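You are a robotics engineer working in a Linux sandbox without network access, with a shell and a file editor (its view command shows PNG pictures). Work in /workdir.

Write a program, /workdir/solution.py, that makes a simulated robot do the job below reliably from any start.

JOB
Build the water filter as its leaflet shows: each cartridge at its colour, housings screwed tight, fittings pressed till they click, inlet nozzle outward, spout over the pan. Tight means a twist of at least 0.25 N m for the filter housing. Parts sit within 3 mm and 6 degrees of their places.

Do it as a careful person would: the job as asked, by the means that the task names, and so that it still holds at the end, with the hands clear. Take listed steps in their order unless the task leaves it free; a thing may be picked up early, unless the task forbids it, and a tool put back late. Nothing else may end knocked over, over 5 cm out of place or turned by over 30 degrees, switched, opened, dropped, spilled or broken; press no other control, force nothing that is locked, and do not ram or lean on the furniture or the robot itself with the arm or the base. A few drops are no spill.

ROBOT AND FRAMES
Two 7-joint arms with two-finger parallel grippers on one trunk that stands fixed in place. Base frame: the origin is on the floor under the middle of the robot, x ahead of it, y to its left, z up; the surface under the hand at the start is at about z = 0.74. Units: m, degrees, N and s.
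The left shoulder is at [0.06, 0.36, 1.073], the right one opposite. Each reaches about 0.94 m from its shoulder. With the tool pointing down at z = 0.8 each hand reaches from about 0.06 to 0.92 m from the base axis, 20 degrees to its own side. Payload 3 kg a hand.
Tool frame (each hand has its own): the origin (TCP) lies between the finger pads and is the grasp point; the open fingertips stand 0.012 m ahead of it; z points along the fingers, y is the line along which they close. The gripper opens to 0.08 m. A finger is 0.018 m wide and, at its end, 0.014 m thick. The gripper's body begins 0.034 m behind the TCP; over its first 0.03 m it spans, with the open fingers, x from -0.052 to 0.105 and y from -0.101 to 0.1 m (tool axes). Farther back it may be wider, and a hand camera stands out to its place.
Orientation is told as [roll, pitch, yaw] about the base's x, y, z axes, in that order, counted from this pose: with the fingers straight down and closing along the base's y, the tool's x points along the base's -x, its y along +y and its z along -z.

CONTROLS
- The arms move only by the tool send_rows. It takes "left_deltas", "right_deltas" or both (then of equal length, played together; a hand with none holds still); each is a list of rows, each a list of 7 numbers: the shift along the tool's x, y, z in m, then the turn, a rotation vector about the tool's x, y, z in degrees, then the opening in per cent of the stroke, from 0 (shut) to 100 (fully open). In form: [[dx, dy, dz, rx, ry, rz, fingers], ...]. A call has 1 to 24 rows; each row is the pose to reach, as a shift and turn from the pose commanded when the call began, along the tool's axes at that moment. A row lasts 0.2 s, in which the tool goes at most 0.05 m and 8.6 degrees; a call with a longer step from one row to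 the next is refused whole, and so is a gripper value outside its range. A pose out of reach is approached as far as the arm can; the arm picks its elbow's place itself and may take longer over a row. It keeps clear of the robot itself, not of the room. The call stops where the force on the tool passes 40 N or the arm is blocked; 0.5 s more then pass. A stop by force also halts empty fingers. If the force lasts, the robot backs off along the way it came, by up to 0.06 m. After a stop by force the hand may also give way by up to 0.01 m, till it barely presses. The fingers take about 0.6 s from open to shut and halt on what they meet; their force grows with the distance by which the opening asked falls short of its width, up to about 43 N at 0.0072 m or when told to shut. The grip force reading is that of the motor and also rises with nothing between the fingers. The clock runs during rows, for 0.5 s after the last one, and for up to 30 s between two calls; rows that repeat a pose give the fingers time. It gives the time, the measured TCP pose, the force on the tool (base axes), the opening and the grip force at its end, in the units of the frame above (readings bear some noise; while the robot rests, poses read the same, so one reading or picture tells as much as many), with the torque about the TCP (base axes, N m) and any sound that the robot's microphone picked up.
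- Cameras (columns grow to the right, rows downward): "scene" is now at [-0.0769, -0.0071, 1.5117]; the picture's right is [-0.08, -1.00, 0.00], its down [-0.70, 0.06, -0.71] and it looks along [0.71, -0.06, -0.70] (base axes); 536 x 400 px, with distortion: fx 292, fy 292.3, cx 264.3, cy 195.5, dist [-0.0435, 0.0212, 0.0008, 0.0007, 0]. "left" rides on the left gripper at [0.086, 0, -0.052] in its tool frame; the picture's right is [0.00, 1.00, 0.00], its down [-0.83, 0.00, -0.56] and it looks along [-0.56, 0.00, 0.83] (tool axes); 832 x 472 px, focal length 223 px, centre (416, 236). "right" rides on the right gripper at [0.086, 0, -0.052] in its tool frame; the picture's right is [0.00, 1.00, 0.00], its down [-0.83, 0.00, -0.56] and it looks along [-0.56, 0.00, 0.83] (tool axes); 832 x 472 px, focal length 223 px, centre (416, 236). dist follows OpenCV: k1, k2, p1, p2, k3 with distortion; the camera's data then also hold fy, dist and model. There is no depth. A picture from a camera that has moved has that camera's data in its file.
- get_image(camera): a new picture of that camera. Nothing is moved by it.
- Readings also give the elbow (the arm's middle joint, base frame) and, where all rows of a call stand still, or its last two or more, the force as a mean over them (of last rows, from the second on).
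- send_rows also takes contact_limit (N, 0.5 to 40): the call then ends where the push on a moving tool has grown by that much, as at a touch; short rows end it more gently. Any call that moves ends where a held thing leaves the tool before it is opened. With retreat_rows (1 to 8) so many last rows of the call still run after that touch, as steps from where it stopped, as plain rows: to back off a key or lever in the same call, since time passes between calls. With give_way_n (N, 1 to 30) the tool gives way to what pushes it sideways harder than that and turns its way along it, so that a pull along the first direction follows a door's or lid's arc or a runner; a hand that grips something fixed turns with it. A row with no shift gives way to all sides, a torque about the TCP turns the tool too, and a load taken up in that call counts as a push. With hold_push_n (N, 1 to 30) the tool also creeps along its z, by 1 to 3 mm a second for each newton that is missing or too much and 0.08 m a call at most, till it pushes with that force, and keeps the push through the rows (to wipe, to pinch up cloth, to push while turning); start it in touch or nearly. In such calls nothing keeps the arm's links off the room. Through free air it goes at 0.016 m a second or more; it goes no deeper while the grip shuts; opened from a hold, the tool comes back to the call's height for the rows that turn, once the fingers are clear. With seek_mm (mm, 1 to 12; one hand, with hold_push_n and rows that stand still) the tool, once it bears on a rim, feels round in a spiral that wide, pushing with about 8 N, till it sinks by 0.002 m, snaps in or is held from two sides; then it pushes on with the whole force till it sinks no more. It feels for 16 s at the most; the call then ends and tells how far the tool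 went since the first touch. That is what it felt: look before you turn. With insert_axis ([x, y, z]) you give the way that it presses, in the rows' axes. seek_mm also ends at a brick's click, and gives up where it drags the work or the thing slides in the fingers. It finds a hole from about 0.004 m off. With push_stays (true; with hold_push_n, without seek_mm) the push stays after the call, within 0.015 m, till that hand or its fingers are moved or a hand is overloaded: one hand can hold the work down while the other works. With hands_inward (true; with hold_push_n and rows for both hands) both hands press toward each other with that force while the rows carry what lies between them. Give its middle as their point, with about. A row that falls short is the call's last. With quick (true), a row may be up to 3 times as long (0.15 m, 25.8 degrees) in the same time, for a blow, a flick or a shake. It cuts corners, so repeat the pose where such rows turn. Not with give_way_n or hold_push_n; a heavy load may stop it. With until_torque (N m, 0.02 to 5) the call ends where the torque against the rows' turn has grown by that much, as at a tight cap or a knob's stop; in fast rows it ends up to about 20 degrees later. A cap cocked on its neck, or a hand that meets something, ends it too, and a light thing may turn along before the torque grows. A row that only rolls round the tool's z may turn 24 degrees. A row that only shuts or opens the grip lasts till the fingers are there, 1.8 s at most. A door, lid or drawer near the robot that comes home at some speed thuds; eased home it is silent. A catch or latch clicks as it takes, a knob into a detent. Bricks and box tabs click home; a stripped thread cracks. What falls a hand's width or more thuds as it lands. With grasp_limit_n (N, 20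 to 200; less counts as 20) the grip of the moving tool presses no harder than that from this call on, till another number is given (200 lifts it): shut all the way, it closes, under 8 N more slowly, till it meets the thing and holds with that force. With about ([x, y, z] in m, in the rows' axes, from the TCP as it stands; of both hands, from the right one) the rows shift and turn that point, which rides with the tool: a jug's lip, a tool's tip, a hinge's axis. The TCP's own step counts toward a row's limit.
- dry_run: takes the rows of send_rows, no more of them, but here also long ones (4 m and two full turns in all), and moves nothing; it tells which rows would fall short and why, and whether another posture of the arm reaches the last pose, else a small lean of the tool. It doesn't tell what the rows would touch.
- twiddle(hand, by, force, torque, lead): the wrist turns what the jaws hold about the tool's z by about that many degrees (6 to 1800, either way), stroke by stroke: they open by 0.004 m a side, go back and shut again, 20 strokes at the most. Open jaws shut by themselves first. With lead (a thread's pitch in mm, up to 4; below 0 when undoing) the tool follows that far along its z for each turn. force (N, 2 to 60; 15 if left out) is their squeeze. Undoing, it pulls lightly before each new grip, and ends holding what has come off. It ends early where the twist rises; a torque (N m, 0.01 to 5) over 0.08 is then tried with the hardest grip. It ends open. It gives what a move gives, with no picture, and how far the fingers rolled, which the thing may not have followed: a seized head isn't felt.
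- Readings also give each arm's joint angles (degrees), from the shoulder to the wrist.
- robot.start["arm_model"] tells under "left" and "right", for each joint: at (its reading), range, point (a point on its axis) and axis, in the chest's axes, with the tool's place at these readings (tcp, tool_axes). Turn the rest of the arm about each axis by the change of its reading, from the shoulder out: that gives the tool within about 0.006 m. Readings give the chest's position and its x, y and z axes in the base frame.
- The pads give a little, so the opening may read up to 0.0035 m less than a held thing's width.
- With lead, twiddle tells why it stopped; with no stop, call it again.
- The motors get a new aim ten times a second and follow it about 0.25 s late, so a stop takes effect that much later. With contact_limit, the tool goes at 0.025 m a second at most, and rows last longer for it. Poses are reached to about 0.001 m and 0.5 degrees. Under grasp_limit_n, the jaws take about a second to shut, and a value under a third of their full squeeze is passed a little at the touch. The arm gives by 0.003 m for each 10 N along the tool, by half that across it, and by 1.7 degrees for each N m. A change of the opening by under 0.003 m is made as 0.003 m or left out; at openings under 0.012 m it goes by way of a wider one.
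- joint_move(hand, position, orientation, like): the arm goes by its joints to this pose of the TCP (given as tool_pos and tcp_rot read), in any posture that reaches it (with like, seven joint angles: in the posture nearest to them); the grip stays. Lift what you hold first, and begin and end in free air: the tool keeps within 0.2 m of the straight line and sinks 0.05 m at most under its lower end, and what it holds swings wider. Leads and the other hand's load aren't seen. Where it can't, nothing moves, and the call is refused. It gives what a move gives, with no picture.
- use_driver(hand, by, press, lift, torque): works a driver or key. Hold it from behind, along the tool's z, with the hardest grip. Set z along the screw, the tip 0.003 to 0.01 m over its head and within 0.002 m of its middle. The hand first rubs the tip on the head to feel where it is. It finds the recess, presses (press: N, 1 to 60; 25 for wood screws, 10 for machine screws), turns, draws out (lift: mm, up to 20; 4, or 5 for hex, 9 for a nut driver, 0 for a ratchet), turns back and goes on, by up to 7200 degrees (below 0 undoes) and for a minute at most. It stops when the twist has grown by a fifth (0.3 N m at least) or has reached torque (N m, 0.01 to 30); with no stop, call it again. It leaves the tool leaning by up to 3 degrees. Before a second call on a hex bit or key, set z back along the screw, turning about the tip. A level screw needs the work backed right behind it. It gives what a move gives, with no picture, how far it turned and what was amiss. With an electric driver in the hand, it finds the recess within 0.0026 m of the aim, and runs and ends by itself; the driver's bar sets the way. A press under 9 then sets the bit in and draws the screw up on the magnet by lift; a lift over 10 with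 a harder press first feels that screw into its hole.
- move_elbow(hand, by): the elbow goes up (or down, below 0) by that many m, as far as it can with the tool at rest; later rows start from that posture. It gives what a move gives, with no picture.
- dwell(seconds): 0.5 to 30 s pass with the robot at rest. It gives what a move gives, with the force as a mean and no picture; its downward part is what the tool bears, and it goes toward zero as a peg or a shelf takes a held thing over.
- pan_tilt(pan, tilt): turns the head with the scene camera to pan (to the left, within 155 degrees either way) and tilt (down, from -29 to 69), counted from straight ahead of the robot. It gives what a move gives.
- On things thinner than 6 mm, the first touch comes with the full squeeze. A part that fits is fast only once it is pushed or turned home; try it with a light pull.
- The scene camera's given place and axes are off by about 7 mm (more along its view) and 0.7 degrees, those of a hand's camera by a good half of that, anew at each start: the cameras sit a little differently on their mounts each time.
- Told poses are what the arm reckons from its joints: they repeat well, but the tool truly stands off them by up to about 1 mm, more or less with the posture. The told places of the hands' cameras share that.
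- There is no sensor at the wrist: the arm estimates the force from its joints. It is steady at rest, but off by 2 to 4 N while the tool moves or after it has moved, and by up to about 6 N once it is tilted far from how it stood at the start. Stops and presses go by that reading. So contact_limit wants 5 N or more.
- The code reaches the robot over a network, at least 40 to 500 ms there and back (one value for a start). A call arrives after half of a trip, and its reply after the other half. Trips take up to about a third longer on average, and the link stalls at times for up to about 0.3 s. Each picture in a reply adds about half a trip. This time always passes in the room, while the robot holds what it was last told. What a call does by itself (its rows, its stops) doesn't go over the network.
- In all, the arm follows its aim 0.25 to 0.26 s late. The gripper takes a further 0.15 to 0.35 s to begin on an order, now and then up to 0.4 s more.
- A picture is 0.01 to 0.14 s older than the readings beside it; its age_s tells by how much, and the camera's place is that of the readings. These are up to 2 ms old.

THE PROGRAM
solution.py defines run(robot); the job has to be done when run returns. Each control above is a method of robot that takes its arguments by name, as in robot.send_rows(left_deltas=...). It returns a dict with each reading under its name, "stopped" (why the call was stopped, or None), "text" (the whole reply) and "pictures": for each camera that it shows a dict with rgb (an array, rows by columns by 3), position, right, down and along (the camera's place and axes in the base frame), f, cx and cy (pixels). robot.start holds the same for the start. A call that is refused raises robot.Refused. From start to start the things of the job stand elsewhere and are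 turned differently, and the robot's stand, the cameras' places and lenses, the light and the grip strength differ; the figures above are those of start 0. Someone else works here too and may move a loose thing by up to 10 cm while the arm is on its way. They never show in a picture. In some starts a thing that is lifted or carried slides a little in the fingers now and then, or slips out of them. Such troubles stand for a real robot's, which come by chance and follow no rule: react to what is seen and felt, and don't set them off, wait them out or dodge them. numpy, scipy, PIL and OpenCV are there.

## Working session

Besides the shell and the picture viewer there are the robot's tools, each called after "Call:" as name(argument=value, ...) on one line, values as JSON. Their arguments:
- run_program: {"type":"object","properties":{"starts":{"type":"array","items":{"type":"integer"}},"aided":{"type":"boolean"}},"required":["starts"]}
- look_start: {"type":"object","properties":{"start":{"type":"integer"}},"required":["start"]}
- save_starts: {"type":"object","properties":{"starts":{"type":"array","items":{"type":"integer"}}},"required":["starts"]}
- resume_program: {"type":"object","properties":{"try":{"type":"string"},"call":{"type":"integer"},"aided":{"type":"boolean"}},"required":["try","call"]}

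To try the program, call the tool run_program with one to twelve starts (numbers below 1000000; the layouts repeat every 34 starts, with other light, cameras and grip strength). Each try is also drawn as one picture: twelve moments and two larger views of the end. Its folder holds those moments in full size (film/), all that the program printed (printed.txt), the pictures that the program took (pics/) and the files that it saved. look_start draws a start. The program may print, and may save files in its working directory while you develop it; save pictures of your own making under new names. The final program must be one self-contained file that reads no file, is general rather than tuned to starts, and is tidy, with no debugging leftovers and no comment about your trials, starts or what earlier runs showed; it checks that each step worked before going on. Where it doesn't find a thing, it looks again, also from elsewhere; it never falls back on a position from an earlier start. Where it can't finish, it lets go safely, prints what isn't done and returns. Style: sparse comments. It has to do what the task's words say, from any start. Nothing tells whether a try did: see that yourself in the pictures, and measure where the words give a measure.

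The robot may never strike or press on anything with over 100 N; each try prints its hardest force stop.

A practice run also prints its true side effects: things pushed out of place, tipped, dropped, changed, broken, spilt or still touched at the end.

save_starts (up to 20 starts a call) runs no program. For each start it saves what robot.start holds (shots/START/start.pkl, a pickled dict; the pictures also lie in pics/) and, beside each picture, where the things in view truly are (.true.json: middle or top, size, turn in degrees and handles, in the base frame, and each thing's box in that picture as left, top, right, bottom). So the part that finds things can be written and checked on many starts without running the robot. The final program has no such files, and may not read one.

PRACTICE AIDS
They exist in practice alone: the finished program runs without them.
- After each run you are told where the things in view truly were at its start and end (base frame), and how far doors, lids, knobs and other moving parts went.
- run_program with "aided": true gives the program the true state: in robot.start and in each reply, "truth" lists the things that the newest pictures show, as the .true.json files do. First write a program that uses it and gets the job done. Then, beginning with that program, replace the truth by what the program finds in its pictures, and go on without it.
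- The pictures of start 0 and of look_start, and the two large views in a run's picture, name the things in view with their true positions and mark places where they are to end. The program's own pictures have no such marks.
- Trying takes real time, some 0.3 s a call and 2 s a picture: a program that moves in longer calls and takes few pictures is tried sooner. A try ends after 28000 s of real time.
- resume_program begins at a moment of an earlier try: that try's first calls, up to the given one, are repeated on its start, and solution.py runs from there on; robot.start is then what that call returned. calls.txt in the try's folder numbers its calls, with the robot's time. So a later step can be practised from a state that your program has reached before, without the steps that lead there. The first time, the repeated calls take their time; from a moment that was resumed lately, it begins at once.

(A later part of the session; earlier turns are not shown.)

```bash
cd /workdir; cat src/h_hands.py
```

```text
# Taking parts, setting them down and fastening them.

PROBES = np.array([(0, 0), (1.2, 0), (-1.2, 0), (0, 1.1), (0, -1.1), (2.3, 0), (-2.3, 0), *itertools.product((1.3, -1.3), repeat=2),
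                   (3.5, 0), (-3.5, 0), (4.8, 0), (-4.8, 0)]) / 1e3
PUSHES = (20, 27, 34)
TIGHT = (LINK, SIEVE, STOPPER, VALVE, KNOB)
# For pressing from above: the opening on the way down, the opening at work, and how far below the part's top the fingertips are.
TOPS = {LINK: (0.022, 0.022, 0), RING: (0.046, 0.046, 0), VALVE: (0.026, 0.0085, 0.0103), SPOUT: (0.03, 0, 0.047)}
# For turning a part in its socket: the place to hold it, the tool's yaw there, and the opening.
HANDLES = {ELBOW: ((0, 0, 0.008), 90, 0.045), SPOUT: ((-0.044, 0, 0.073), 0, 0.03)}


class Worker(Lookout):
    def take(self, plan):
        part, arm = plan.part, self.use(plan.arm)
        before, obstacles = part.pose, self.obstacles()
        hover = backed(before @ plan.tool, 0.04)
        part.failed.append(hover)
        arm.rise(obstacles)
        arm.grip(plan.gap)
        if not arm.fly(hover, plan.posture, obstacles, 0.93):
            self.park()
            if not arm.fly(hover, plan.posture, obstacles, 0.93):
                raise Trouble('there is no free way')
        views = [arm.look()]
        self.audit(views, [p for p in self.bench.loose() if p.kind in LARGE])
        arm.glide(hover, obstacles)
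        views.append(arm.look())
        part.failed.pop()
        studied, part.studied = part.studied, False
        if not (self.locate(part, views, True) or studied) or np.any(np.array(mismatch(part.kind, before, part.pose)) > (0.008, 14)):
            self.study(part, views[:1])
            raise Trouble(f'the {part.kind.name} lies otherwise than it seemed')
        self.audit(views[1:], [] if studied else [part])
        grasp = frame((spin(Z * rotvec(part.pose @ inverse(before))[2]) @ hover)[:3, :3], place(part.pose @ plan.tool))
        as_it_lay = self.close_on(plan, grasp)
        if not arm.slide(lifted(arm.pose, 0.008), 0.002, contact_limit=10):
            arm.slide(grasp, 0.002, contact_limit=5)
            self.release().fast = True
            part.failed.append(grasp)
            raise Trouble(f'the {part.kind.name} holds against a pull')
        arm.glide(lifted(arm.pose, 0.032), self.obstacles())
        self.inspect(as_it_lay)

    def close_on(self, plan, grasp):
        """Go down and shut the fingers; how the part lay between them before."""
        part, arm, obstacles = plan.part, plan.arm, self.obstacles()
        grasps = backed(grasp, np.arange(5) * 0.0005)
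        room = hand_clearance(grasps, plan.gap, obstacles, 0.0003)
        if room.max() < -0.0007:
            raise Trouble('there is no room for the fingers')
        grasp = grasps[(room - 0.2 * np.arange(5) * 0.0005).argmax()]
        part.failed.append(grasp)
        arm.glide(backed(grasp, 0.04), obstacles)
        arm.glide((lifted if part.kind is RING else backed)(grasp, 0.004), obstacles)
        if part.kind is RING:
            short = arm.lower(grasp, 5)
            # With a slanted hand, the finger that rests inside the ring sinks as it shuts.
            arm.slide(lifted(arm.pose, max(abs(grasp[2, 1]) * (plan.gap - 0.005) / 2 - 0.0005, 0)), 0.002)
        else:
            arm.slide(grasp, 0.001, contact_limit=7)
            short = abs(arm.pose[2, 3] - grasp[2, 3])
        if short > 0.0028:
            raise Trouble('the fingers have met something')
        arm.grip(0)
        skew = norm(rotvec(plan.tool @ inverse(plan.closed)))
        if not -0.0038 < arm.gap - plan.width < 0.002 + skew * part.kind.radius:
            arm.grip(plan.gap)
            raise Trouble(f'the fingers have missed the {part.kind.name}')
        held = as_it_lay = inverse(arm.pose) @ part.pose
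        if arm.gap - plan.width < 0.002:
            # The pads centre and square what they hold, but leave it as it lay within their plane.
            ideal = inverse(plan.closed)
            held = ideal @ plan.tool @ held
            held = nudge(ideal, np.r_[place(held) - place(ideal), rotvec(held @ inverse(ideal))] * (1, 0, 1, 0, 1, 0))
        arm.hold(part, held)
        part.failed.pop()
        part.fast, part.pushes = False, 0
        return as_it_lay

    def carry(self, targets, extra, height, sink=0.0):
        """Bring the held part to that height above the best of the targets; that target."""
        arm, obstacles = self.arm, self.obstacles()
        tools = targets @ inverse(arm.load.pose)
        room = way_off(tools, np.full(len(tools), arm.gap), obstacles, sink)
        costs = extra + comfort(tools[:, 2, 2]) + np.where(room > -0.0025, np.minimum(room_cost(room), 3), np.inf)
        above = np.min([hand_clearance(lifted(tools, rise), arm.gap, obstacles, 0.01) for rise in (0.08, 0.1, 0.12)], 0)
        return targets[arm.reach(tools, costs + np.clip(1 - above / 0.01, 0, 1), obstacles, height)]

    def release(self, pose=None):
        """Open as wide as there is room for, and draw back the clearest way. The part's pose may be known better than by the hand."""
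        arm, part = self.arm, self.arm.let_go()
        part.pose = part.pose if pose is None else pose
        part.trust = 0.3 * (mismatch(part.kind, part.kind.levelled(part.pose), part.pose)[1] < 8)
        gaps = np.minimum(0.08, arm.gap + np.array([0.026, 0.018, 0.012, 0.008, 0.0045]))
        free = hand_clearance(np.array([arm.pose] * len(gaps)), gaps, self.obstacles(part)) > 0.001
        arm.grip(gaps[free.argmax() if free.any() and part.kind is not RING else -1])
        back = -arm.pose[:3, 2]
        legs = [shift(np.outer(np.linspace(0.004, 0.045, 10), way)) @ arm.pose for way in (Z, unit(Z + back), back)]
        arm.glide(max(legs, key=lambda leg: arm.clearance(leg, self.obstacles(), 0.003).sum())[-1], self.obstacles())
        return part

    def set_down(self, targets, extra):
        tool = self.carry(targets, extra, 0.012) @ inverse(self.arm.load.pose)
        self.arm.lower(tool, 5)
        self.check(self.release(), True)

    def sight(self, seat, target, height):
        """Hold the part that high above its seat, and see how it sits in the fingers and where the seat is."""
        if not self.arm.slide(lifted(target @ inverse(self.arm.load.pose), height + 0.006), 0.005, contact_limit=6):
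            raise Trouble(f'the {seat.kind.name} has met something above its seat')
        self.register([self.inspect()], place(target))

    def enter(self, seat, target, forces):
        """Feel for the way into the seat, round where it is seen to be; the tool's pose for the part at home, and how far above that it is."""
        arm, clicks, tries = self.arm, self.arm.clicks, 2
        if seat.entry > 0.03:
            self.sight(seat, target, seat.entry)
        for probes in (PROBES[:5], PROBES):
            height, across = min(seat.entry, 0.03), unit(np.cross(arm.pose[:3, 1], Z))
            self.sight(seat, target, height)
            for a, b in probes:
                tool = shift(a * across + b * np.cross(Z, across)) @ target @ inverse(arm.load.pose)
                arm.slide(lifted(tool, height + 0.003), 0.004)
                for force in forces:
                    height = arm.lower(tool, force)
                    # Held from the side, a part that is pushed hard on the rim turns between the pads.
                    if height < 0.003 or arm.clicks > clicks or force > 10 and height > seat.entry - 0.003 and tool[2, 2] > -0.85:
                        break
                if height > seat.entry + 0.002:
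                    raise Trouble(f'the {seat.kind.name} has met something above its seat')
                if tries and seat.kind in TIGHT and seat.inside <= height < seat.entry - 0.004 and arm.clicks == clicks:
                    (tool, height), tries = self.wriggle(tool, height, force), tries - 1
                if height < seat.inside or arm.clicks > clicks:
                    return tool, height
                arm.slide(lifted(arm.pose, 0.003), 0.004)
            arm.slide(lifted(arm.pose, max(min(seat.entry, 0.03) - height, 0)), 0.004)
        raise Trouble(f"the {seat.kind.name} doesn't go in")

    def wriggle(self, tool, height, force):
        """Tilt a part that sticks halfway about its lower end; the tool's pose with which it goes deepest, and how high it stays."""
        arm, tried = self.arm, [(tool, height)]
        end = place(tool @ arm.load.pose) - Z * arm.load.kind.middle
        for tilt in (3.5, -3.5, 7, -7, None):
            trial = min(tried, key=lambda t: t[1])[0] if tilt is None else about(end, turn(tool[:3, 1], tilt)) @ tool
            arm.slide(lifted(arm.pose, max(height + 0.002 - tried[-1][1], 0.0005)), 0.004)
            arm.slide(lifted(trial, max(height + 0.002, tried[-1][1])), 0.004)
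            tried.append((trial, arm.lower(trial, force)))
            if tried[-1][1] < max(0.003, height - 0.0028):
                break
        return tried[-1]

    def insert(self, seat):
        arm, part, clicks = self.arm, self.arm.load, self.arm.clicks
        target = lifted(self.carry(seat.targets(), 0, seat.entry - seat.hold + 0.008, seat.sink), -seat.hold)
        firm = seat.snaps and norm(place(inverse(part.pose))[:2]) < 0.012
        tool, height = self.enter(seat, target, (6, 12, 20) if firm else (6, 10) if seat.snaps else (5,))
        for force in PUSHES if firm else ():
            if arm.clicks == clicks:
                arm.lower(tool, force)
        part.fast = arm.clicks > clicks if seat.snaps else height < 0.002 and not seat.hold
        if seat.snaps and part.fast:
            self.release(target)
        else:
            self.release()
            part.pose = lifted(seat.pose, 0.003) if part.kind is RING else part.pose
            self.check(part, seat is SPOUT_STAND)

    def come_over(self, part, point, yaws, gap):
        """Bring the tool straight above a point of a seated part; its pose at that point."""
        arm = self.use(self.handy(point))
        arm.rise(self.obstacles(), point[2] + 0.04)
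        arm.grip(gap)
        tools = shift(point) @ turn(Z, yaws) @ DOWN
        costs = room_cost(way_in(tools, np.full(len(tools), gap), self.obstacles(part)) + 0.001)
        return tools[arm.reach(tools, costs, self.obstacles(), 0.035)]

    def press(self, seat, part):
        """Press a part home from above: a link on both caps, the valve and a ring on their shoulders, the spout by its pipe."""
        wide, gap, below = TOPS.get(part.kind, (0, 0, 0))
        yaws = np.arange(0, 360, 180 if part.kind in (LINK, SPOUT) else 30)
        tool = self.come_over(part, place(seat.pose) + Z * (part.kind.middle - below + 0.012), yaws, wide)
        arm, clicks, part.pushes = self.arm, self.arm.clicks, part.pushes + 1
        self.register([arm.look()], place(seat.pose))
        arm.glide(lifted(tool, max(part.pose[2, 3] - seat.pose[2, 3], 0) + 0.004), self.obstacles())
        arm.grip(gap)
        for force in PUSHES if seat.snaps else (10,):
            if arm.clicks == clicks:
                arm.lower(tool, force)
        arm.grip(wide)
        arm.slide(lifted(tool, below + 0.03))
        part.fast = arm.clicks > clicks
        if part.fast:
            part.pose = part.kind.nearest(seat.pose, part.pose)
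        else:
            self.check(part)

    def swivel(self, seat, part, askew):
        """Turn the elbow or the spout back by that many degrees in its socket. Its catch pops, and should click again."""
        handle, yaw, gap = HANDLES[part.kind]
        tool = self.come_over(part, apply(part.pose, handle), askew + yaw + np.array([0, 180]), gap)
        arm, clicks = self.arm, self.arm.clicks
        if not arm.slide(tool, 0.003, contact_limit=8):
            raise Trouble(f'the fingers have met the {part.kind.name}')
        arm.grip(0)
        arm.slide(about(place(seat.pose), turn(Z, -askew)) @ tool, 0.0005, until_torque=0.6)
        arm.grip(gap)
        arm.slide(lifted(arm.pose, 0.05))
        part.pose, part.fast, part.pushes = seat.pose, arm.clicks >= clicks, 0

    def centre(self, seat, part):
        """Sweep a ring that lies across its boss to the middle."""
        offset = (place(part.pose) - place(seat.pose)) * (1, 1, 0)
        yaws = np.degrees(np.arctan2(offset[1], offset[0])) + np.array([90, 270, 75, 105, 255, 285])
        tool = self.come_over(part, place(seat.pose) + offset / 2 + Z * 0.015, yaws, 0.08)
        arm, part.pushes = self.arm, part.pushes + 1
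        arm.slide(tool, 0.003, contact_limit=6)
        arm.opening = 0.056
        arm.slide(shift(-offset / 2) @ arm.pose, 0.001, contact_limit=8)
        arm.grip(0.07)
        arm.slide(lifted(arm.pose, 0.04))
        part.pose = lifted(seat.pose, 0.006)
        self.check(part)

    def screw(self, seat, part):
        """Turn a housing by its cap till the twist rises; one that has seized too high is undone first."""
        cap = place(part.pose) + Z * (HOUSING.middle - 0.007)
        tool = self.come_over(part, np.r_[(cap + place(seat.pose))[:2] / 2, cap[2]], np.arange(0, 360, 15), 0.072)
        arm, part.pushes = self.arm, part.pushes + 1
        if not arm.slide(tool, 0.003, contact_limit=8):
            raise Trouble('the fingers have met the housing')
        if part.fast:
            arm.call('twiddle', hand=arm.side, by=-450, force=30, torque=0.8, lead=-3)
        arm.call('twiddle', hand=arm.side, by=1200, force=20, torque=0.45, lead=3)
        part.fast = 'twist at the wrist rose' in arm.text
        part.pose = lifted(part.pose, max(arm.pose[2, 3] - tool[2, 3], seat.pose[2, 3] - part.pose[2, 3]))
        arm.grip(0.072)
        arm.glide(lifted(arm.pose, 0.035), self.obstacles())
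        self.check(part)
```

```bash
cd /workdir; cat src/d_arm.py
```

```text
# The arms.

DOWN = frame(np.diag([-1.0, 1.0, -1.0]))
EASY = np.radians([0, 20, 0, 100, 0, 60, -45])
REST = np.array([0.3, 0.36, 1.15])
PALM_CLOUD = Cloud(PALM, 0.01)
FINGER_CLOUD = Cloud(fingers(0)[4:], 0.004)


class Trouble(Exception):
    """A step didn't go as it should."""


def hand_clearance(poses, gaps, obstacles, cap=0.02):
    """Room round the hand at each pose; its body counts as 2 mm thicker than it is."""
    room = PALM_CLOUD.clearance(poses, obstacles, cap + 0.002) - 0.002
    free = room > min(cap, 0) - 0.002
    out = np.broadcast_to(shift(np.multiply.outer(gaps, Y / 2)), poses.shape)[free]
    sides = np.array([poses[free] @ out, poses[free] @ turn(Z, 180) @ out])
    room[free] = np.minimum(room[free], FINGER_CLOUD.clearance(sides, obstacles, cap).reshape(2, -1).min(0))
    return room


class Arm:
    """One arm. Its anchor turns the poses it tells into the frame of the filter's base, and its datum is that anchor as calibrated.

    Its mount is the camera's pose on the tool.
    """

    def __init__(self, robot, side):
        self.robot, self.side, self.sign = robot, side, 1 if side == 'left' else -1
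        model, picture = robot.start['arm_model'][side], robot.start['pictures'][side]
        chest = frame(np.array(robot.start['chest axes']).T, robot.start['chest position'])
        self.zero, self.limits = np.radians(model['at']), np.radians(model['range']).T
        self.limits[0, 3] = np.radians(30)
        self.pivots, self.axes = apply(chest, model['point']), unit(np.array(model['axis']) @ chest[:3, :3].T)
        self.tool = chest @ frame(np.array(model['tool_axes']).T, model['tcp'])
        self.read(robot.start)
        u, _, v = np.linalg.svd(np.c_[picture['right'], picture['down'], picture['along']])
        self.anchor = self.datum = SAME
        self.mount, self.balance = inverse(self.told) @ frame(u @ v, picture['position']), np.ones(3)
        self.aim, self.opening, self.load, self.width, self.clicks = self.told, self.gap, None, 0.0, 0

    @property
    def pose(self):
        return self.anchor @ self.told

    def read(self, reply):
        get = lambda name: np.array(reply[f'{self.side}_{name}'])
        self.told = frame(Rotation.from_euler('xyz', get('tcp_rot'), degrees=True).as_matrix(), get('tool_pos')) @ DOWN
        self.gap, self.q = float(get('finger_gap')), np.radians(get('joint angles'))
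        self.stopped, self.text = reply['stopped'], reply['text']

    def chain(self, q):
        """Tool poses, and each joint's pivot and axis, for rows of joint angles."""
        T, pivots, axes = self.anchor, [], []
        for pivot, axis, change in zip(self.pivots, self.axes, (q - self.zero).T):
            K = np.cross(np.eye(3), axis)
            R = np.eye(3) + np.sin(change)[:, None, None] * K + (1 - np.cos(change))[:, None, None] * (K @ K)
            T = T @ frame(R, pivot - R @ pivot)
            pivots.append(T[:, :3, :3] @ pivot + place(T))
            axes.append(T[:, :3, :3] @ axis)
        return T @ self.tool, np.stack(pivots, 1), np.stack(axes, 1)

    def strain(self, q, easy=EASY):
        """How awkward postures are, and the slope of that."""
        weight = np.array([0.15, 0.1, 0.4, 0.1, 0.1, 0.1, 0.02])
        over = q - np.clip(q, self.limits[0] + 0.45, self.limits[1] - 0.45)
        return (weight * (q - easy) ** 2 + 6 * over ** 2).sum(-1), 2 * weight * (q - easy) + 12 * over

    def converge(self, goals, q, easy=None):
        """Joint angles for the goals, going on from q and drawn toward an easy posture; NaN where there are none."""
        q, free = np.array(np.broadcast_to(q, (len(goals), 7))), np.ones(7)
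        limits = np.minimum(q, self.limits[0] + 0.1), np.maximum(q, self.limits[1] - 0.1)
        for k in range(15 if easy is None else 40):
            tool, pivots, axes = self.chain(q)
            error = np.c_[place(goals) - place(tool), 0.3 * rotvec(goals @ inverse(tool))]
            J = np.concatenate([np.cross(axes, place(tool)[:, None] - pivots), 0.3 * axes], 2) * free[..., None]
            pull = -0.25 * self.strain(q, easy)[1] if k < 30 and easy is not None else 0 * q
            rest = error - (pull[:, None] @ J)[:, 0]
            step = pull + (J @ np.linalg.solve(J.swapaxes(1, 2) @ J + 2e-4 * np.eye(6), rest[..., None]))[..., 0]
            wanted = q + step / np.maximum(1, abs(step).max(1, keepdims=True) / 0.35)
            q = np.clip(wanted, *limits)
            free = q == wanted
        return np.where(norm(error)[:, None] < 0.001, q, np.nan)

    def balls(self, q):
        """Middles and radii of balls that cover the forearm and the wrist."""
        _, pivots, axes = self.chain(q)
        wrist, (forearm, across, down) = pivots[:, 5], -self.sign * axes[:, 4:].swapaxes(0, 1)
        wrist = wrist + across * ((pivots[:, 6] - wrist) * across).sum(1, keepdims=True)
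        head = pivots[:, 6] + down * ((wrist - pivots[:, 6]) * down).sum(1, keepdims=True)
        balls = [(pivots[:, 3], 0.11), *[(head + down * t, 0.047) for t in (-0.04, 0, 0.03)], ((head + wrist) / 2, 0.052),
                 *[(wrist + across * t, 0.054) for t in (-0.015, 0.02, 0.055, 0.085)],
                 *[(wrist - forearm * t + across * side, r) for t, side, r in
                   ((0.05, 0.083, 0.05), (0.1, 0.075, 0.048), (0.15, 0.055, 0.05), (0.2, 0.015, 0.064), (0.25, 0, 0.064), (0.31, 0, 0.07))]]
        return np.stack([middle for middle, _ in balls], 1), np.array([radius for _, radius in balls])

    def link_clearance(self, q, obstacles):
        middles, radii = self.balls(q)
        return (distance(obstacles, middles) - radii).min(1)

    def elbow_room(self, q):
        """How far the hand and the forearm keep from the upright column in which the other arm is parked."""
        middles, radii = self.balls(q)
        middles = np.concatenate([middles, place(self.chain(q)[0] @ shift(0, 0, -0.08))[:, None]], 1)
        return (norm((middles - apply(self.anchor, REST * (1, -self.sign, 1)))[..., :2]) - np.r_[radii, 0.11]).min(1) - 0.16

    def postures(self, goals, obstacles):
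        """The easiest posture for each goal and its cost, which is infinite where there is none."""
        seeds = np.radians([[0, 20, 0, 100, j5, 60, j7] for j5, j7 in ((0, -45), (60, -160), (-60, 70), (60, 70), (-60, -160))])
        best, least, left = np.zeros((len(goals), 7)), np.full(len(goals), np.inf), np.arange(len(goals))
        for elbow in (0, -1, 1):
            easy = EASY + np.eye(7)[2] * elbow
            q = self.converge(np.repeat(goals[left], len(seeds), 0), np.tile(seeds, (len(left), 1)), easy)
            found, q = np.isfinite(q[:, 0]), np.nan_to_num(q)
            room = np.minimum(self.link_clearance(q, obstacles), self.elbow_room(q))
            cost = np.where(found & (room > 0.003), self.strain(q)[0] + np.clip(1 - room / 0.02, 0, 1), np.inf)
            k = cost.reshape(len(left), -1).argmin(1) + np.arange(len(left)) * len(seeds)
            best[left], least[left] = q[k], cost[k]
            left = left[np.isinf(cost[k]) & found.reshape(len(left), -1).any(1)]
            if not len(left):
                break
        return best, least + self.crossing(goals)

    def spare_reach(self, goals):
        """How much farther the wrist could go than each goal needs at the least."""
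        tool, pivots, _ = (x[0] for x in self.chain((self.limits[0] + 0.1)[None]))
        wrist, shoulder = apply(inverse(tool), pivots[5]), apply(inverse(goals), pivots[:1])[:, 0]
        return norm(pivots[5] - pivots[0]) - np.hypot(norm(shoulder[:, :2]) - norm(wrist[:2]), shoulder[:, 2] - wrist[2])

    def crossing(self, goals):
        """The cost of reaching across the chest."""
        x, y, _ = place(inverse(self.anchor) @ goals).T
        return 4 * (np.maximum(-self.sign * y - 0.05, 0) / 0.15 * np.clip((0.62 - x) / 0.2, 0, 1)) ** 2

    def clearance(self, poses, obstacles, cap=0.02):
        room = hand_clearance(poses, max(self.gap, self.opening), obstacles, cap)
        if self.load:
            room = np.minimum(room, self.load.kind.cloud.clearance(poses @ self.load.pose, obstacles, cap))
        return room

    def call(self, control, aim=None, **arguments):
        """Use a control and keep track of the commanded pose, of clicks and of the load; True if the arm got there."""
        try:
            self.read(getattr(self.robot, control)(**arguments))
        except self.robot.Refused as refusal:
            raise Trouble(f'{control} was refused: {refusal}')
        arrived = not self.stopped and 'out of reach' not in self.text
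        self.aim = aim if arrived and aim is not None else self.told
        heard = ' '.join(line for line in self.text.splitlines() if line.startswith('heard'))
        self.clicks += heard.count('snap') + heard.count('click') - heard.count('pop')
        if self.load and ('left the tool' in (self.stopped or '') or self.gap < self.width / 2):
            self.let_go().lose()
            raise Trouble('the part slipped out of the fingers')
        return arrived

    def hold(self, part, pose):
        self.load, self.width, part.pose, part.held = part, self.gap, pose, True

    def let_go(self):
        part, self.load = self.load, None
        part.pose, part.held = self.pose @ part.pose, False
        return part

    def slide(self, goal, step=0.02, **options):
        """Go straight to the goal, by that far a row; True if nothing stopped the arm."""
        start, goal = self.aim, inverse(self.anchor) @ goal
        n = int(max(norm(place(goal) - place(start)) / step, norm(rotvec(goal @ inverse(start))) / 0.1)) + 1
        for poses in np.array_split(between(start, goal, np.arange(1, n + 1) / n), (n + 23) // 24):
            steps = inverse(self.aim) @ poses
            rows = np.c_[place(steps), np.degrees(rotvec(steps)), np.full(len(steps), min(100, self.opening / 0.0008))]
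            if not self.call('send_rows', poses[-1], **{self.side + '_deltas': rows.tolist()}, **options):
                return False
        return True

    def glide(self, goal, obstacles):
        """Go straight to the goal: briskly in free air, and feeling for a touch where room is short."""
        poses = between(self.pose, goal, np.linspace(0, 1, int(norm(place(goal) - place(self.pose)) / 0.004) + 2))
        tight = ndimage.maximum_filter1d(self.clearance(poses, obstacles, 0.006) < 0.005, 3)[1:]
        for k in np.flatnonzero(np.r_[tight[1:] != tight[:-1], True]):
            if not self.slide(poses[k + 1], **({'step': 0.003, 'contact_limit': 9} if tight[k] else {})):
                raise Trouble(f'the arm was stopped on its way: {self.stopped}')

    def lower(self, goal, force):
        """Go down toward the goal, and past it, till the push reaches the force; how far above the goal that is."""
        end = lifted(goal, -0.005 - force * 0.00035)
        self.slide(end, max(0.0008, norm(place(end) - place(self.anchor @ self.aim)) / 23.5), contact_limit=force)
        return self.pose[2, 3] - goal[2, 3]

    def grip(self, opening):
        self.opening = opening
        self.slide(self.anchor @ self.aim)

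    def look(self):
        self.call('dwell', self.aim, seconds=0.5)
        return View(self, self.robot.get_image(camera=self.side)['pictures'][self.side])

    def way_out(self, pose, obstacles):
        """The way up from a pose that has the most room, per unit of height, and how high it stays free."""
        rises = np.arange(0, 0.3, 0.008)
        ways = np.array([Z, Z - X * 0.4, Z - X, Z + Y * 0.5, Z - Y * 0.5, Z - X * 0.7 + Y, Z - X * 0.7 - Y, Z + X * 0.4])
        rooms = []
        for way in ways:
            rooms.append(self.clearance(shift(np.outer(rises, way)) @ pose, obstacles, 0.008))
            if rooms[-1].min() >= min(0.006, rooms[-1][0] - 0.001):
                return way, np.inf
        k = np.argmax([room[1:].min() for room in rooms])
        tight = rooms[k] < min(0.0005, rooms[k][0] - 0.001)
        return ways[k], pose[2, 3] + rises[tight][0] - 0.008 if tight.any() else np.inf

    def route(self, goal, q, obstacles, least):
        """Poses and postures that lead to the goal through free air, above the least height but no higher than need be.

        The first and the last leg are straight; the joints turn evenly in those between.
        """
        ends, postures = np.array([self.pose, goal]), np.array([self.q, q])
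        ways, ceilings = (np.array(x) for x in zip(*[self.way_out(end, obstacles) for end in ends]))
        tight = min(0.008, self.link_clearance(postures, obstacles).min() - 0.005)
        heights = sorted([0, *np.arange(0.8, 1.07, 0.02), 1.1, 1.15], key=lambda height: (height < least, abs(height - least)))
        for back, height in [(0, h) for h in heights] + list(itertools.product((0.1, 0.2, 0.3), (0.96, 1.02, 1.08, 1.15))):
            raised = shift(ways * np.maximum(np.minimum(height, ceilings) - ends[:, 2, 3], 0)[:, None]) @ ends
            over = self.converge(raised, postures)
            if np.isnan(over).any():
                raised = shift(-0.4 * np.maximum(raised[:, 2, 3] - ends[:, 2, 3], 0)[:, None] * X) @ raised
                over = self.converge(raised, postures)
                legs = np.vstack([between(a, b, np.linspace(0.1, 1, 20)) for a, b in zip(ends, raised)])
                if np.isnan(over).any() or self.clearance(legs, obstacles).min() < 0.004:
                    continue
            drawn = self.converge(shift(-np.clip(raised[:, 0, 3] + 0.2, 0, back)[:, None] * X) @ raised, over)
            stops = np.array([over[0], *drawn[np.isfinite(drawn[:, 0]) & (back > 0)], over[1]])
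            path = np.vstack([np.linspace(a, b, int(abs(b - a).max() / 0.025) + 2) for a, b in zip(stops, stops[1:])])
            poses = self.chain(path)[0]
            near = norm(place(poses)[:, None] - place(raised)) + 0.1 * norm(rotvec(poses[:, None] @ inverse(raised)))
            if self.link_clearance(path, obstacles).min() > tight and \
                    (self.clearance(poses, obstacles) >= np.minimum(0.004 + 0.3 * near.min(1), 0.014)).all():
                return raised, stops
        return None, None

    def rise(self, obstacles, height=0.93):
        way, ceiling = self.way_out(self.pose, obstacles)
        if min(height, ceiling) > self.pose[2, 3] + 0.002:
            self.glide(shift(way * (min(height, ceiling) - self.pose[2, 3])) @ self.pose, obstacles)

    def escape(self, obstacles):
        """Rise; where that seems to be barred or is stopped, feel for a way up. Then draw away from the other arm."""
        with contextlib.suppress(Trouble):
            self.rise(obstacles)
        for way in (Z, unit(Z - self.pose[:3, 2]), unit(Z - X), Z):
            if self.pose[2, 3] < 0.9:
                self.slide(shift(way * min(0.92 - self.pose[2, 3], 0.2)) @ self.pose, 0.005, contact_limit=7)
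        if self.elbow_room(self.q[None])[0] < 0.02:
            self.glide(shift(0, 0.12 * self.sign, 0) @ self.pose, obstacles)

    def fly(self, goal, q, obstacles, least=0.0):
        """Go to the place from which a straight leg leads down to the goal; False if there is no way."""
        raised, stops = self.route(goal, q, obstacles, least)
        if raised is None:
            return False
        if norm(place(raised[0]) - place(self.pose)) > 0.002:
            self.glide(raised[0], obstacles)
        path = [p for a, b in zip(stops, stops[1:]) if abs(b - a).max() > 0.02
                for p in np.linspace(a, b, int(abs(b - a).max() / 1.2) + 2)[1:]] or stops[-1:]
        for pose, like in zip([*self.chain(np.array(path))[0][:-1], raised[1]], path):
            told = inverse(self.anchor) @ pose
            orientation = Rotation.from_matrix((told @ DOWN)[:3, :3]).as_euler('xyz', degrees=True)
            if not self.call('joint_move', told, hand=self.side, position=place(told).tolist(),
                             orientation=orientation.tolist(), like=np.degrees(like).tolist()):
                raise Trouble(f'the arm was stopped on its way: {self.stopped}')
        return True

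    def reach(self, goals, costs, obstacles, height=0.0):
        """Go to that height above the cheapest of the goals that the arm can get to; which one that is."""
        ranked = np.argsort(costs)[:min(480, np.isfinite(costs).sum())]
        for order in (ranked[k:k + 60] for k in range(0, len(ranked), 60)):
            q, strain = self.postures(goals[order], obstacles)
            q = self.converge(lifted(goals[order], height), q)
            totals = np.nan_to_num(costs[order] + 0.5 * strain + 0.1 * abs(q - self.q).max(1), nan=np.inf, posinf=np.inf)
            for k in np.argsort(totals)[:min(3, np.isfinite(totals).sum())]:
                goal = lifted(goals[order[k]], height)
                if self.fly(goal, q[k], obstacles):
                    if norm(place(goal) - place(self.pose)) > 0.002:
                        self.glide(goal, obstacles)
                    return order[k]
        raise Trouble('the place is out of reach')

    def solids(self):
        """The arm, roughly, as an obstacle for the other one."""
        pivots = self.chain(self.q[None])[1][0] * 1e3
        joints = [pivots[0], pivots[3], pivots[5], pivots[6]]
        return moved(self.pose, PALM + fingers(self.gap)) + [rod(a, b, 150, 'any') for a, b in zip(joints, joints[1:])]
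```

```bash
cd /workdir; cat src/i_job.py src/e_bench.py
```

```text
# The leaflet's steps, and the way through them.


class Seat:
    """Where a part belongs. Counted from there in mm, it comes in from entry, is in below inside, and is let go of at hold.

    The shut hand may sink lower than that.
    """

    def __init__(self, kind, at, z, entry, inside, snaps=False, hold=0, yaws=(0,)):
        self.kind, self.pose, self.snaps, self.yaws = kind, kind.standing(*at, z), snaps, np.array(yaws)
        self.entry, self.inside, self.hold = entry / 1e3, inside / 1e3, hold / 1e3
        self.sink = 0.015 if kind is RING else 0.0012 * snaps

    def targets(self):
        return np.vstack([self.kind.alike(pose) for pose in lifted(self.pose, self.hold) @ turn(Z, self.yaws)])

    def misfit(self, part):
        """How far a part is beside and above this seat, and by how many degrees it is askew."""
        offset = place(part.pose) - place(self.pose)
        return norm(offset[:2]), offset[2], mismatch(self.kind, self.targets(), part.pose)[1].min()

    def has(self, part):
        """Whether the part is in this seat, though maybe not home."""
        limits = 0.003 + self.kind.radius / 6, min(self.entry, 0.02), 45 if part.fast else 20
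        return np.all(np.less(self.misfit(part), (0.018, 0.02, 35) if self.kind is RING else limits))

    def is_home(self, part, slack):
        if self.snaps or self.kind is HOUSING and not part.fast:
            return part.fast
        limits = 0.0025, min(0.004, self.entry / 2), max(3, np.degrees(0.002 / self.kind.radius))
        return np.all(np.less(self.misfit(part), np.multiply(limits, slack + (part.fast and not self.hold))))


STEPS = [[Seat(LINK, (-50, 92), 782.3, 11, 5, True), Seat(LINK, (-50, 26), 782.3, 11, 5, True), Seat(SIEVE, (-50, 150), 779.5, 16, 5)],
         [Seat(STOPPER, (-50, -24), 782.3, 11, 6, True), Seat(VALVE, (-50, -66), 781.5, 12, 7.5, True), Seat(ELBOW, (-50, 150), 780, 27, 8, True)],
         [Seat(COLLAR, (45, -135), 779.5, 20, 12), Seat(KNOB, (-50, -66), 803, 13.5, 7, True), Seat(PAN, (-40, -135), 779.7, 7, 2.2)],
         [*[Seat(RING, at, 779.5, 30, 30, hold=28) for at in BOSSES], Seat(GRID, (-40, -135), 782, 17.5, 7)],
         [Seat(kind, at, 791.3, 20.5, 9) for kind, at in zip(CARTRIDGES, BOSSES)],
         [Seat(HOUSING, at, 783.5, 106, 12, hold=7.5) for at in BOSSES],
         [Seat(SPOUT, (45, -135), 782.2, 17, 4, True)]]
SPOUT_STAND = Seat(SPOUT, (154.7, -184.8), 751, 18.5, 5.5, yaws=range(0, 360, 15))
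STAGES = 'direct', 'stand', 'fetch'
PAN_FRAME = np.array([-0.04, -0.135, 0.78])
SPOTS = np.array([PAN_FRAME, *itertools.product((-0.16, -0.23), np.arange(-0.36, 0.5, 0.06), [TABLE])])


class Job(Worker):
    def where(self, part):
        return self.arm.pose @ part.pose if part.held else part.pose

    def resting(self, part, seat, poses, extra=0.0):
        """Free places on a level top for a part turned like these poses, with costs. Large parts await their turn at the sides."""
        kind, others, waits = part.kind, self.bench.known(part)[len(FIXED):], part.kind is not seat.kind
        turned = (turn(Z, np.arange(0, 360, 30))[:, None] @ frame(poses[:, :3, :3])).reshape(-1, 4, 4)
        turned = lifted(turned, 0.0003 - apply(turned, kind.cloud.points)[..., 2].min(1))
        upright, way = (abs(turned[:, 2, 2]) > 0.95).all(), norm((SPOTS - place(self.where(part)))[:, :2])
        costs = 2 * way + 3 * norm(SPOTS - place(seat.pose)) + waits * (3 * (kind in LARGE) * (abs(SPOTS[:, 1]) < 0.28) + 5 * (way < 0.08))
        costs[0] = costs.min() if upright and kind.radius < 0.036 and not waits else np.inf
        costs[distance(others + BOARD[:1], SPOTS + Z * 0.02) < min(kind.radius, 0.055) + 0.005] = np.inf
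        costs += 30 * np.maximum(kind.radius + 0.04 - distance(others + ROOM[1:], SPOTS), 0)
        best = leading(SPOTS[:, 1] > 0.03, costs, 2)
        targets = (shift(SPOTS[best])[:, None] @ turned).reshape(-1, 4, 4)
        costs = np.repeat(costs[best] - costs.min(), len(turned)) + np.resize(extra, len(targets))
        costs += 0.7 * (1 + targets[:, 0, 2]) * (not upright)
        free = kind.cloud.clearance(targets, others + BOARD[:1] + ROOM[1:]) > 0.012
        targets, costs = targets[free], costs[free]
        if upright:
            return targets, costs
        drops = 0, 0.004, 0.009, 0.016
        return np.vstack([lifted(targets, drop) for drop in drops]), np.concatenate([costs + 270 * drop for drop in drops])

    def direct(self, part, seat, obstacles):
        """A plan that takes the part to its seat in one go."""
        plan = abs(part.pose[2, 2]) > 0.9 and Planner(part, obstacles, self.arms, 22).best(seat.targets(), 0, 3, seat.sink)
        return plan or Planner(part, obstacles, self.arms).best(seat.targets(), 0, 1, seat.sink)

    def stand(self, part, seat, obstacles):
        """A plan that stands the part up where there is room to take it from above."""
        if part.kind is SPOUT:
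            return seat.kind is SPOUT and not SPOUT_STAND.has(part) and self.direct(part, SPOUT_STAND, obstacles)
        goals = self.resting(part, seat, np.array([SAME, turn(X, 180)][:1 + part.kind.ends]))
        plan = abs(part.pose[2, 2]) > 0.9 and Planner(part, obstacles, self.arms, 22).best(*goals)
        return plan or Planner(part, obstacles, self.arms).best(*goals)

    def fetch(self, part, seat, obstacles):
        """A plan that lays the part on its side on the front of the table, or so nearly that it tips over by itself."""
        kind, up = part.kind, part.pose[2, :3]
        if abs(up[2]) > 0.7:
            sides = kind.flats if kind.turns else circle(1, 1, 8)
            slants = (0, 0.2) if kind is SPOUT else (0,) if kind in LARGE else (0, 0.5)
            poses = np.array([swing(unit(side + slant * up), Z) for slant in slants for side in sides])
            extra = 3 * abs(poses[:, 2, 2]) + 3 * (kind is SPOUT) * (poses[:, 2, 1] > 0)
            return Planner(part, obstacles, self.arms).best(*self.resting(part, seat, poses, extra))
        goals = self.resting(part, seat, kind.levelled(part.pose)[None])
        plan = Planner(part, obstacles, self.arms, 55).best(*goals)
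        if not (plan and plan.cost < 4.5):
            return Planner(part, obstacles, self.arms, 55, rough=True).best(*goals) or plan
        return plan

    def stages(self, part, seat):
        """The stages that would bring a part on toward the seat, or out of the way if it isn't its turn."""
        upright = part.pose[2, 2] > 0.7 or part.kind.ends and part.pose[2, 2] < -0.7
        if part.kind is not seat.kind:
            return STAGES[1:] if upright or part.kind in LARGE else STAGES[2:]
        return STAGES[:1] if part.stage == 'stand' and upright else STAGES[:2] if part.stage == 'fetch' else STAGES

    def best_move(self, parts, seat, without=(), more=()):
        """A good plan of the earliest stage that has one, or else the cheapest; as if some parts were gone, or more solids there."""
        plans = []
        for k, stage in enumerate(STAGES):
            for part in (p for p in parts if stage in self.stages(p, seat)):
                plan = getattr(self, stage)(part, seat, self.bench.known(part, *without) + list(more))
                if plan:
                    plan.cost, plan.stage = plan.cost + 4 * k, stage
                    plans.append(plan)
            if any(plan.cost < 4 * k + 8 for plan in plans):
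                break
        return min(plans, key=lambda plan: plan.cost, default=None)

    def make_room(self, parts, seat, depth=0):
        """A plan that moves aside something that keeps the hand from these parts, or from the seat."""
        points = np.array([place(p.pose) + Z * 0.04 for p in parts] + [place(seat.pose)])
        near = sorted(self.bench.loose(*parts), key=lambda other: distance(other.solids(), points).min())[:6]
        if not self.best_move(parts, seat, near):
            return None
        suspects = next(([other] for other in near if self.best_move(parts, seat, [other])), near[:3])
        plan = next(filter(None, (self.best_move([other], seat) for other in suspects)), None)
        return plan or not depth and self.make_room(suspects[:1], seat, 1)

    def in_the_way(self, parts, seat):
        """Loose parts that lie on the seat, or that would be shut in behind the filter once it stands tall."""
        loose = self.bench.loose(*parts)
        yield from (p for p in loose if seat.kind.cloud.clearance(seat.pose, p.solids())[0] < 0.002)
        tall = [solid for later in STEPS[5] for solid in moved(later.pose, HOUSING.solids)]
        for part in (p for p in loose if seat.kind in CARTRIDGES and p.kind in (HOUSING, SPOUT) and p.pose[0, 3] > 0.08):
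            if abs(part.pose[1, 3]) < 0.3 and not SPOUT_STAND.has(part) and not self.best_move([part], seat, self.bench.loose(), tall):
                yield part

    def move(self, parts, seat):
        """Take one of the parts a stage nearer to the seat, or first what is in the way."""
        choices = itertools.chain(([other] for other in self.in_the_way(parts, seat)), [parts])
        plan = next(filter(None, (self.best_move(some, seat) or self.make_room(some, seat) for some in choices)), None)
        if not plan:
            for part in parts:
                self.study(part)
            raise Trouble(f"the {seat.kind.name} can't be got at")
        self.take(plan)
        plan.part.stage = plan.stage
        if plan.stage == 'direct':
            self.insert(seat)
        elif plan.stage == 'stand' and plan.part.kind is SPOUT:
            self.insert(SPOUT_STAND)
        else:
            self.set_down(*plan.goals)

    def advance(self, seat, slack):
        """Do the next thing toward filling a seat."""
        for part in self.bench.missing():
            if part.last is not None and part.pose is None:
                self.search(part)
                part.last = None
        parts = [p for p in self.bench.loose() if p.kind is seat.kind]
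        part = next((p for p in parts if seat.has(p)), None)
        if not parts:
            self.search(self.bench.missing(seat.kind)[0])
        elif not part:
            self.move(parts, seat)
        elif seat.is_home(part, slack):
            askew = self.bearing(seat, part) if seat.kind in HANDLES else 0
            if abs(askew) > 3 * slack:
                return self.swivel(seat, part, askew)
            part.seat = seat
            self.review(seat)
        elif seat.kind is HOUSING and part.pushes < 4:
            self.screw(seat, part)
        elif seat.kind is RING and part.pushes < 4 and seat.misfit(part)[0] > (0.003, 0.001)[part.pushes % 2] and seat.misfit(part)[1] > 0.005:
            self.centre(seat, part)
        elif part.pushes < (5 if seat.kind is RING else 2 * seat.snaps):
            self.press(seat, part)
        else:
            self.move([part], seat)

    def review(self, seat):
        """Before the housings go on and at the end, see that what only rests in its seat is still there."""
        kinds = CARTRIDGES if seat.kind in CARTRIDGES else [PAN, GRID] * (seat.kind is SPOUT)
        parts = [p for p in self.bench.placed() if p.seat and p.kind in kinds]
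        if parts and len(parts) == len(kinds):
            middle = np.mean([place(p.pose) for p in parts], 0)
            self.audit(self.observe(middle, 0.04 * len(parts), 2, [], *parts), parts)

    def recover(self, seat=None):
        """Put down what is held, on a stand, on a free place or else right below, and go up."""
        arm = self.arm
        for remedy in range(0 if seat else 2, 4):
            try:
                pose = arm.load and arm.load.kind.levelled(self.where(arm.load))
                if arm.load and remedy == 0 and arm.load.kind is SPOUT and pose[2, 2] > 0.7:
                    self.insert(SPOUT_STAND)
                elif arm.load and remedy == 1:
                    self.set_down(*self.resting(arm.load, seat, pose[None]))
                elif arm.load and remedy > 1:
                    arm.slide(lifted(arm.pose, TABLE - arm.pose[2, 3]), 0.004, contact_limit=5)
                    self.release().lose()
                if not arm.load:
                    return arm.escape(self.obstacles())
            except Trouble:
                continue

    def reconsider(self, seat, thorough):
        """After repeated trouble, look afresh at the loose parts round the seat, or at all of them."""
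        self.park()
        for part in self.bench.loose():
            if thorough:
                part.lose()
            elif norm(place(part.pose) - place(seat.pose)) < part.kind.radius + 0.07:
                self.study(part)
        if thorough:
            self.bench.take_stock(self.survey())

    def empty_seats(self):
        """The seats that are still to be filled, step by step."""
        filled = [part.seat for part in self.bench.parts]
        return list(filter(None, ([seat for seat in step if seat not in filled] for step in STEPS)))

    def build(self):
        tries, troubles = collections.Counter(), collections.Counter()
        while self.empty_seats():
            seat = min(self.empty_seats()[0], key=lambda seat: tries[seat] // 12)
            tries[seat] += 1
            if tries[seat] > 36:
                raise Trouble(f"the {seat.kind.name} can't be fitted")
            try:
                if troubles[seat] >= 4:
                    troubles[seat] = 0
                    self.reconsider(seat, tries[seat] > 10)
                self.advance(seat, 1 + max(tries[seat] - 5, 0) / 12)
            except (Trouble, ValueError):
                troubles[seat] += 1
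                self.recover(seat)


def run(robot):
    job = Job(robot)
    try:
        job.begin(robot)
        job.build()
    except Trouble as trouble:
        print('Stopped:', trouble)
    finally:
        job.recover()
    try:
        job.park()
    except Trouble:
        print("The arm couldn't be drawn back.")
    if job.empty_seats():
        print('Not fitted:', ', '.join(seat.kind.name for step in job.empty_seats() for seat in step))


# What is on the bench, and finding it.

LARGE = [CARTRIDGES[2], HOUSING, CARTRIDGES[1], CARTRIDGES[0], SPOUT]
SMALL = [RING, COLLAR, PAN, KNOB, LINK, GRID, ELBOW, SIEVE, VALVE, STOPPER]
BENCH = (-0.36, 0.24), (-0.56, 0.6)


class Part:
    """One part: its pose is None while it is missing, and counts from the tool while it is held.

    last is where it went missing, failed the tool poses with which it couldn't be taken, stage how it was last set down,
    trust how sure its way of lying is, studied whether it has just been seen from all sides, pushes how often it was pressed
    or screwed in its seat, fast whether it was felt or heard to be home, and seat where it is fitted.
    """

    def __init__(self, kind):
        self.kind, self.failed, self.pushes, self.trust = kind, [], 0, 0.0
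        self.held = self.fast = self.studied = False
        self.pose = self.last = self.stage = self.seat = None

    def settle(self, found, pose):
        self.pose, self.trust = pose, min(found.lead, 0.3)

    def solids(self):
        return moved(self.pose, self.kind.solids)

    def lose(self):
        self.last, self.pose, self.stage, self.seat = self.pose, None, None, None


class Bench:
    def __init__(self):
        self.parts = [Part(kind) for kind in LARGE + SMALL for _ in range({HOUSING: 3, RING: 3, LINK: 2}.get(kind, 1))]
        self.vacant = []

    def placed(self, *without):
        return [p for p in self.parts if p.pose is not None and not p.held and p not in without]

    def loose(self, *without):
        return [p for p in self.placed(*without) if not p.seat]

    def known(self, *without):
        return FIXED + [solid for p in self.placed(*without) for solid in p.solids()]

    def unsure(self):
        """Where the tall parts that are missing may be."""
        solids = moved(SPOUT.homes[0], SPOUT.solids) if self.missing(SPOUT) else []
        for last in (p.last for p in self.missing() if p.kind in LARGE):
            anywhere = block((-380, 240), (-440, 640), (740, 875), 'any')
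            solids.append(anywhere if last is None else post(740, 875, 300, 'any', at=place(last)[:2] * 1e3))
        return solids

    def missing(self, kind=None):
        return [p for p in self.parts if p.pose is None and kind in (None, p.kind)]

    def taken(self, point):
        """Whether a point lies in or right at a known part, its hollows included, or where a close look has shown nothing."""
        parts = self.known()[len(FIXED):]
        return distance(ROOM[1:] + self.vacant + [Solid(s.pose, s.half, '', s.is_round) for s in parts], point) < 0.002

    def sweep(self, kind, views, area, tries, least):
        """Look for the missing parts of one kind: on their stands, and wherever their colour shows in the area."""
        grid = lattice(*area, (0.744, 0.79 + min(kind.radius, 0.07)), 0.004)
        for home in kind.homes:
            if self.missing(kind) and not self.taken(apply(home, kind.points[0])):
                search = Search(kind, views, self.known(), place(home), 0.01)
                found = search.best([], [home])
                if found and found.edges > 0.38 and found.seen > 0.5 and mismatch(kind, home, found.pose)[0] < 0.006:
                    self.missing(kind)[0].settle(found, search.rested(found).pose)
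        if not self.missing(kind):
            return
        for spot in hot_spots([Window(view, self.known()) for view in views], kind.key, grid, 40):
            if self.missing(kind) and tries >= 0 and not self.taken(spot):
                search = Search(kind, views, self.known(), spot, kind.radius)
                found = search.best(search.around(spot))
                if not found or found.edges < 0.22:
                    continue
                afloat = kind.cloud.clearance(found.pose, self.known(*self.loose()))[0] > 0.007
                if found.quality > least + 0.2 * afloat and not self.taken(place(found.pose)):
                    self.missing(kind)[0].settle(found, search.rested(found).pose)
                else:
                    tries -= 1

    def take_stock(self, views):
        for kinds, tries, least in ((LARGE, 1, 0.55), (LARGE, 2, 0.48), (SMALL, 2, 0.6), (SMALL, 3, 0.54), (LARGE + SMALL, 6, 0.46)):
            for kind in kinds:
                if self.missing(kind):
                    self.sweep(kind, views, BENCH, tries, least)
```

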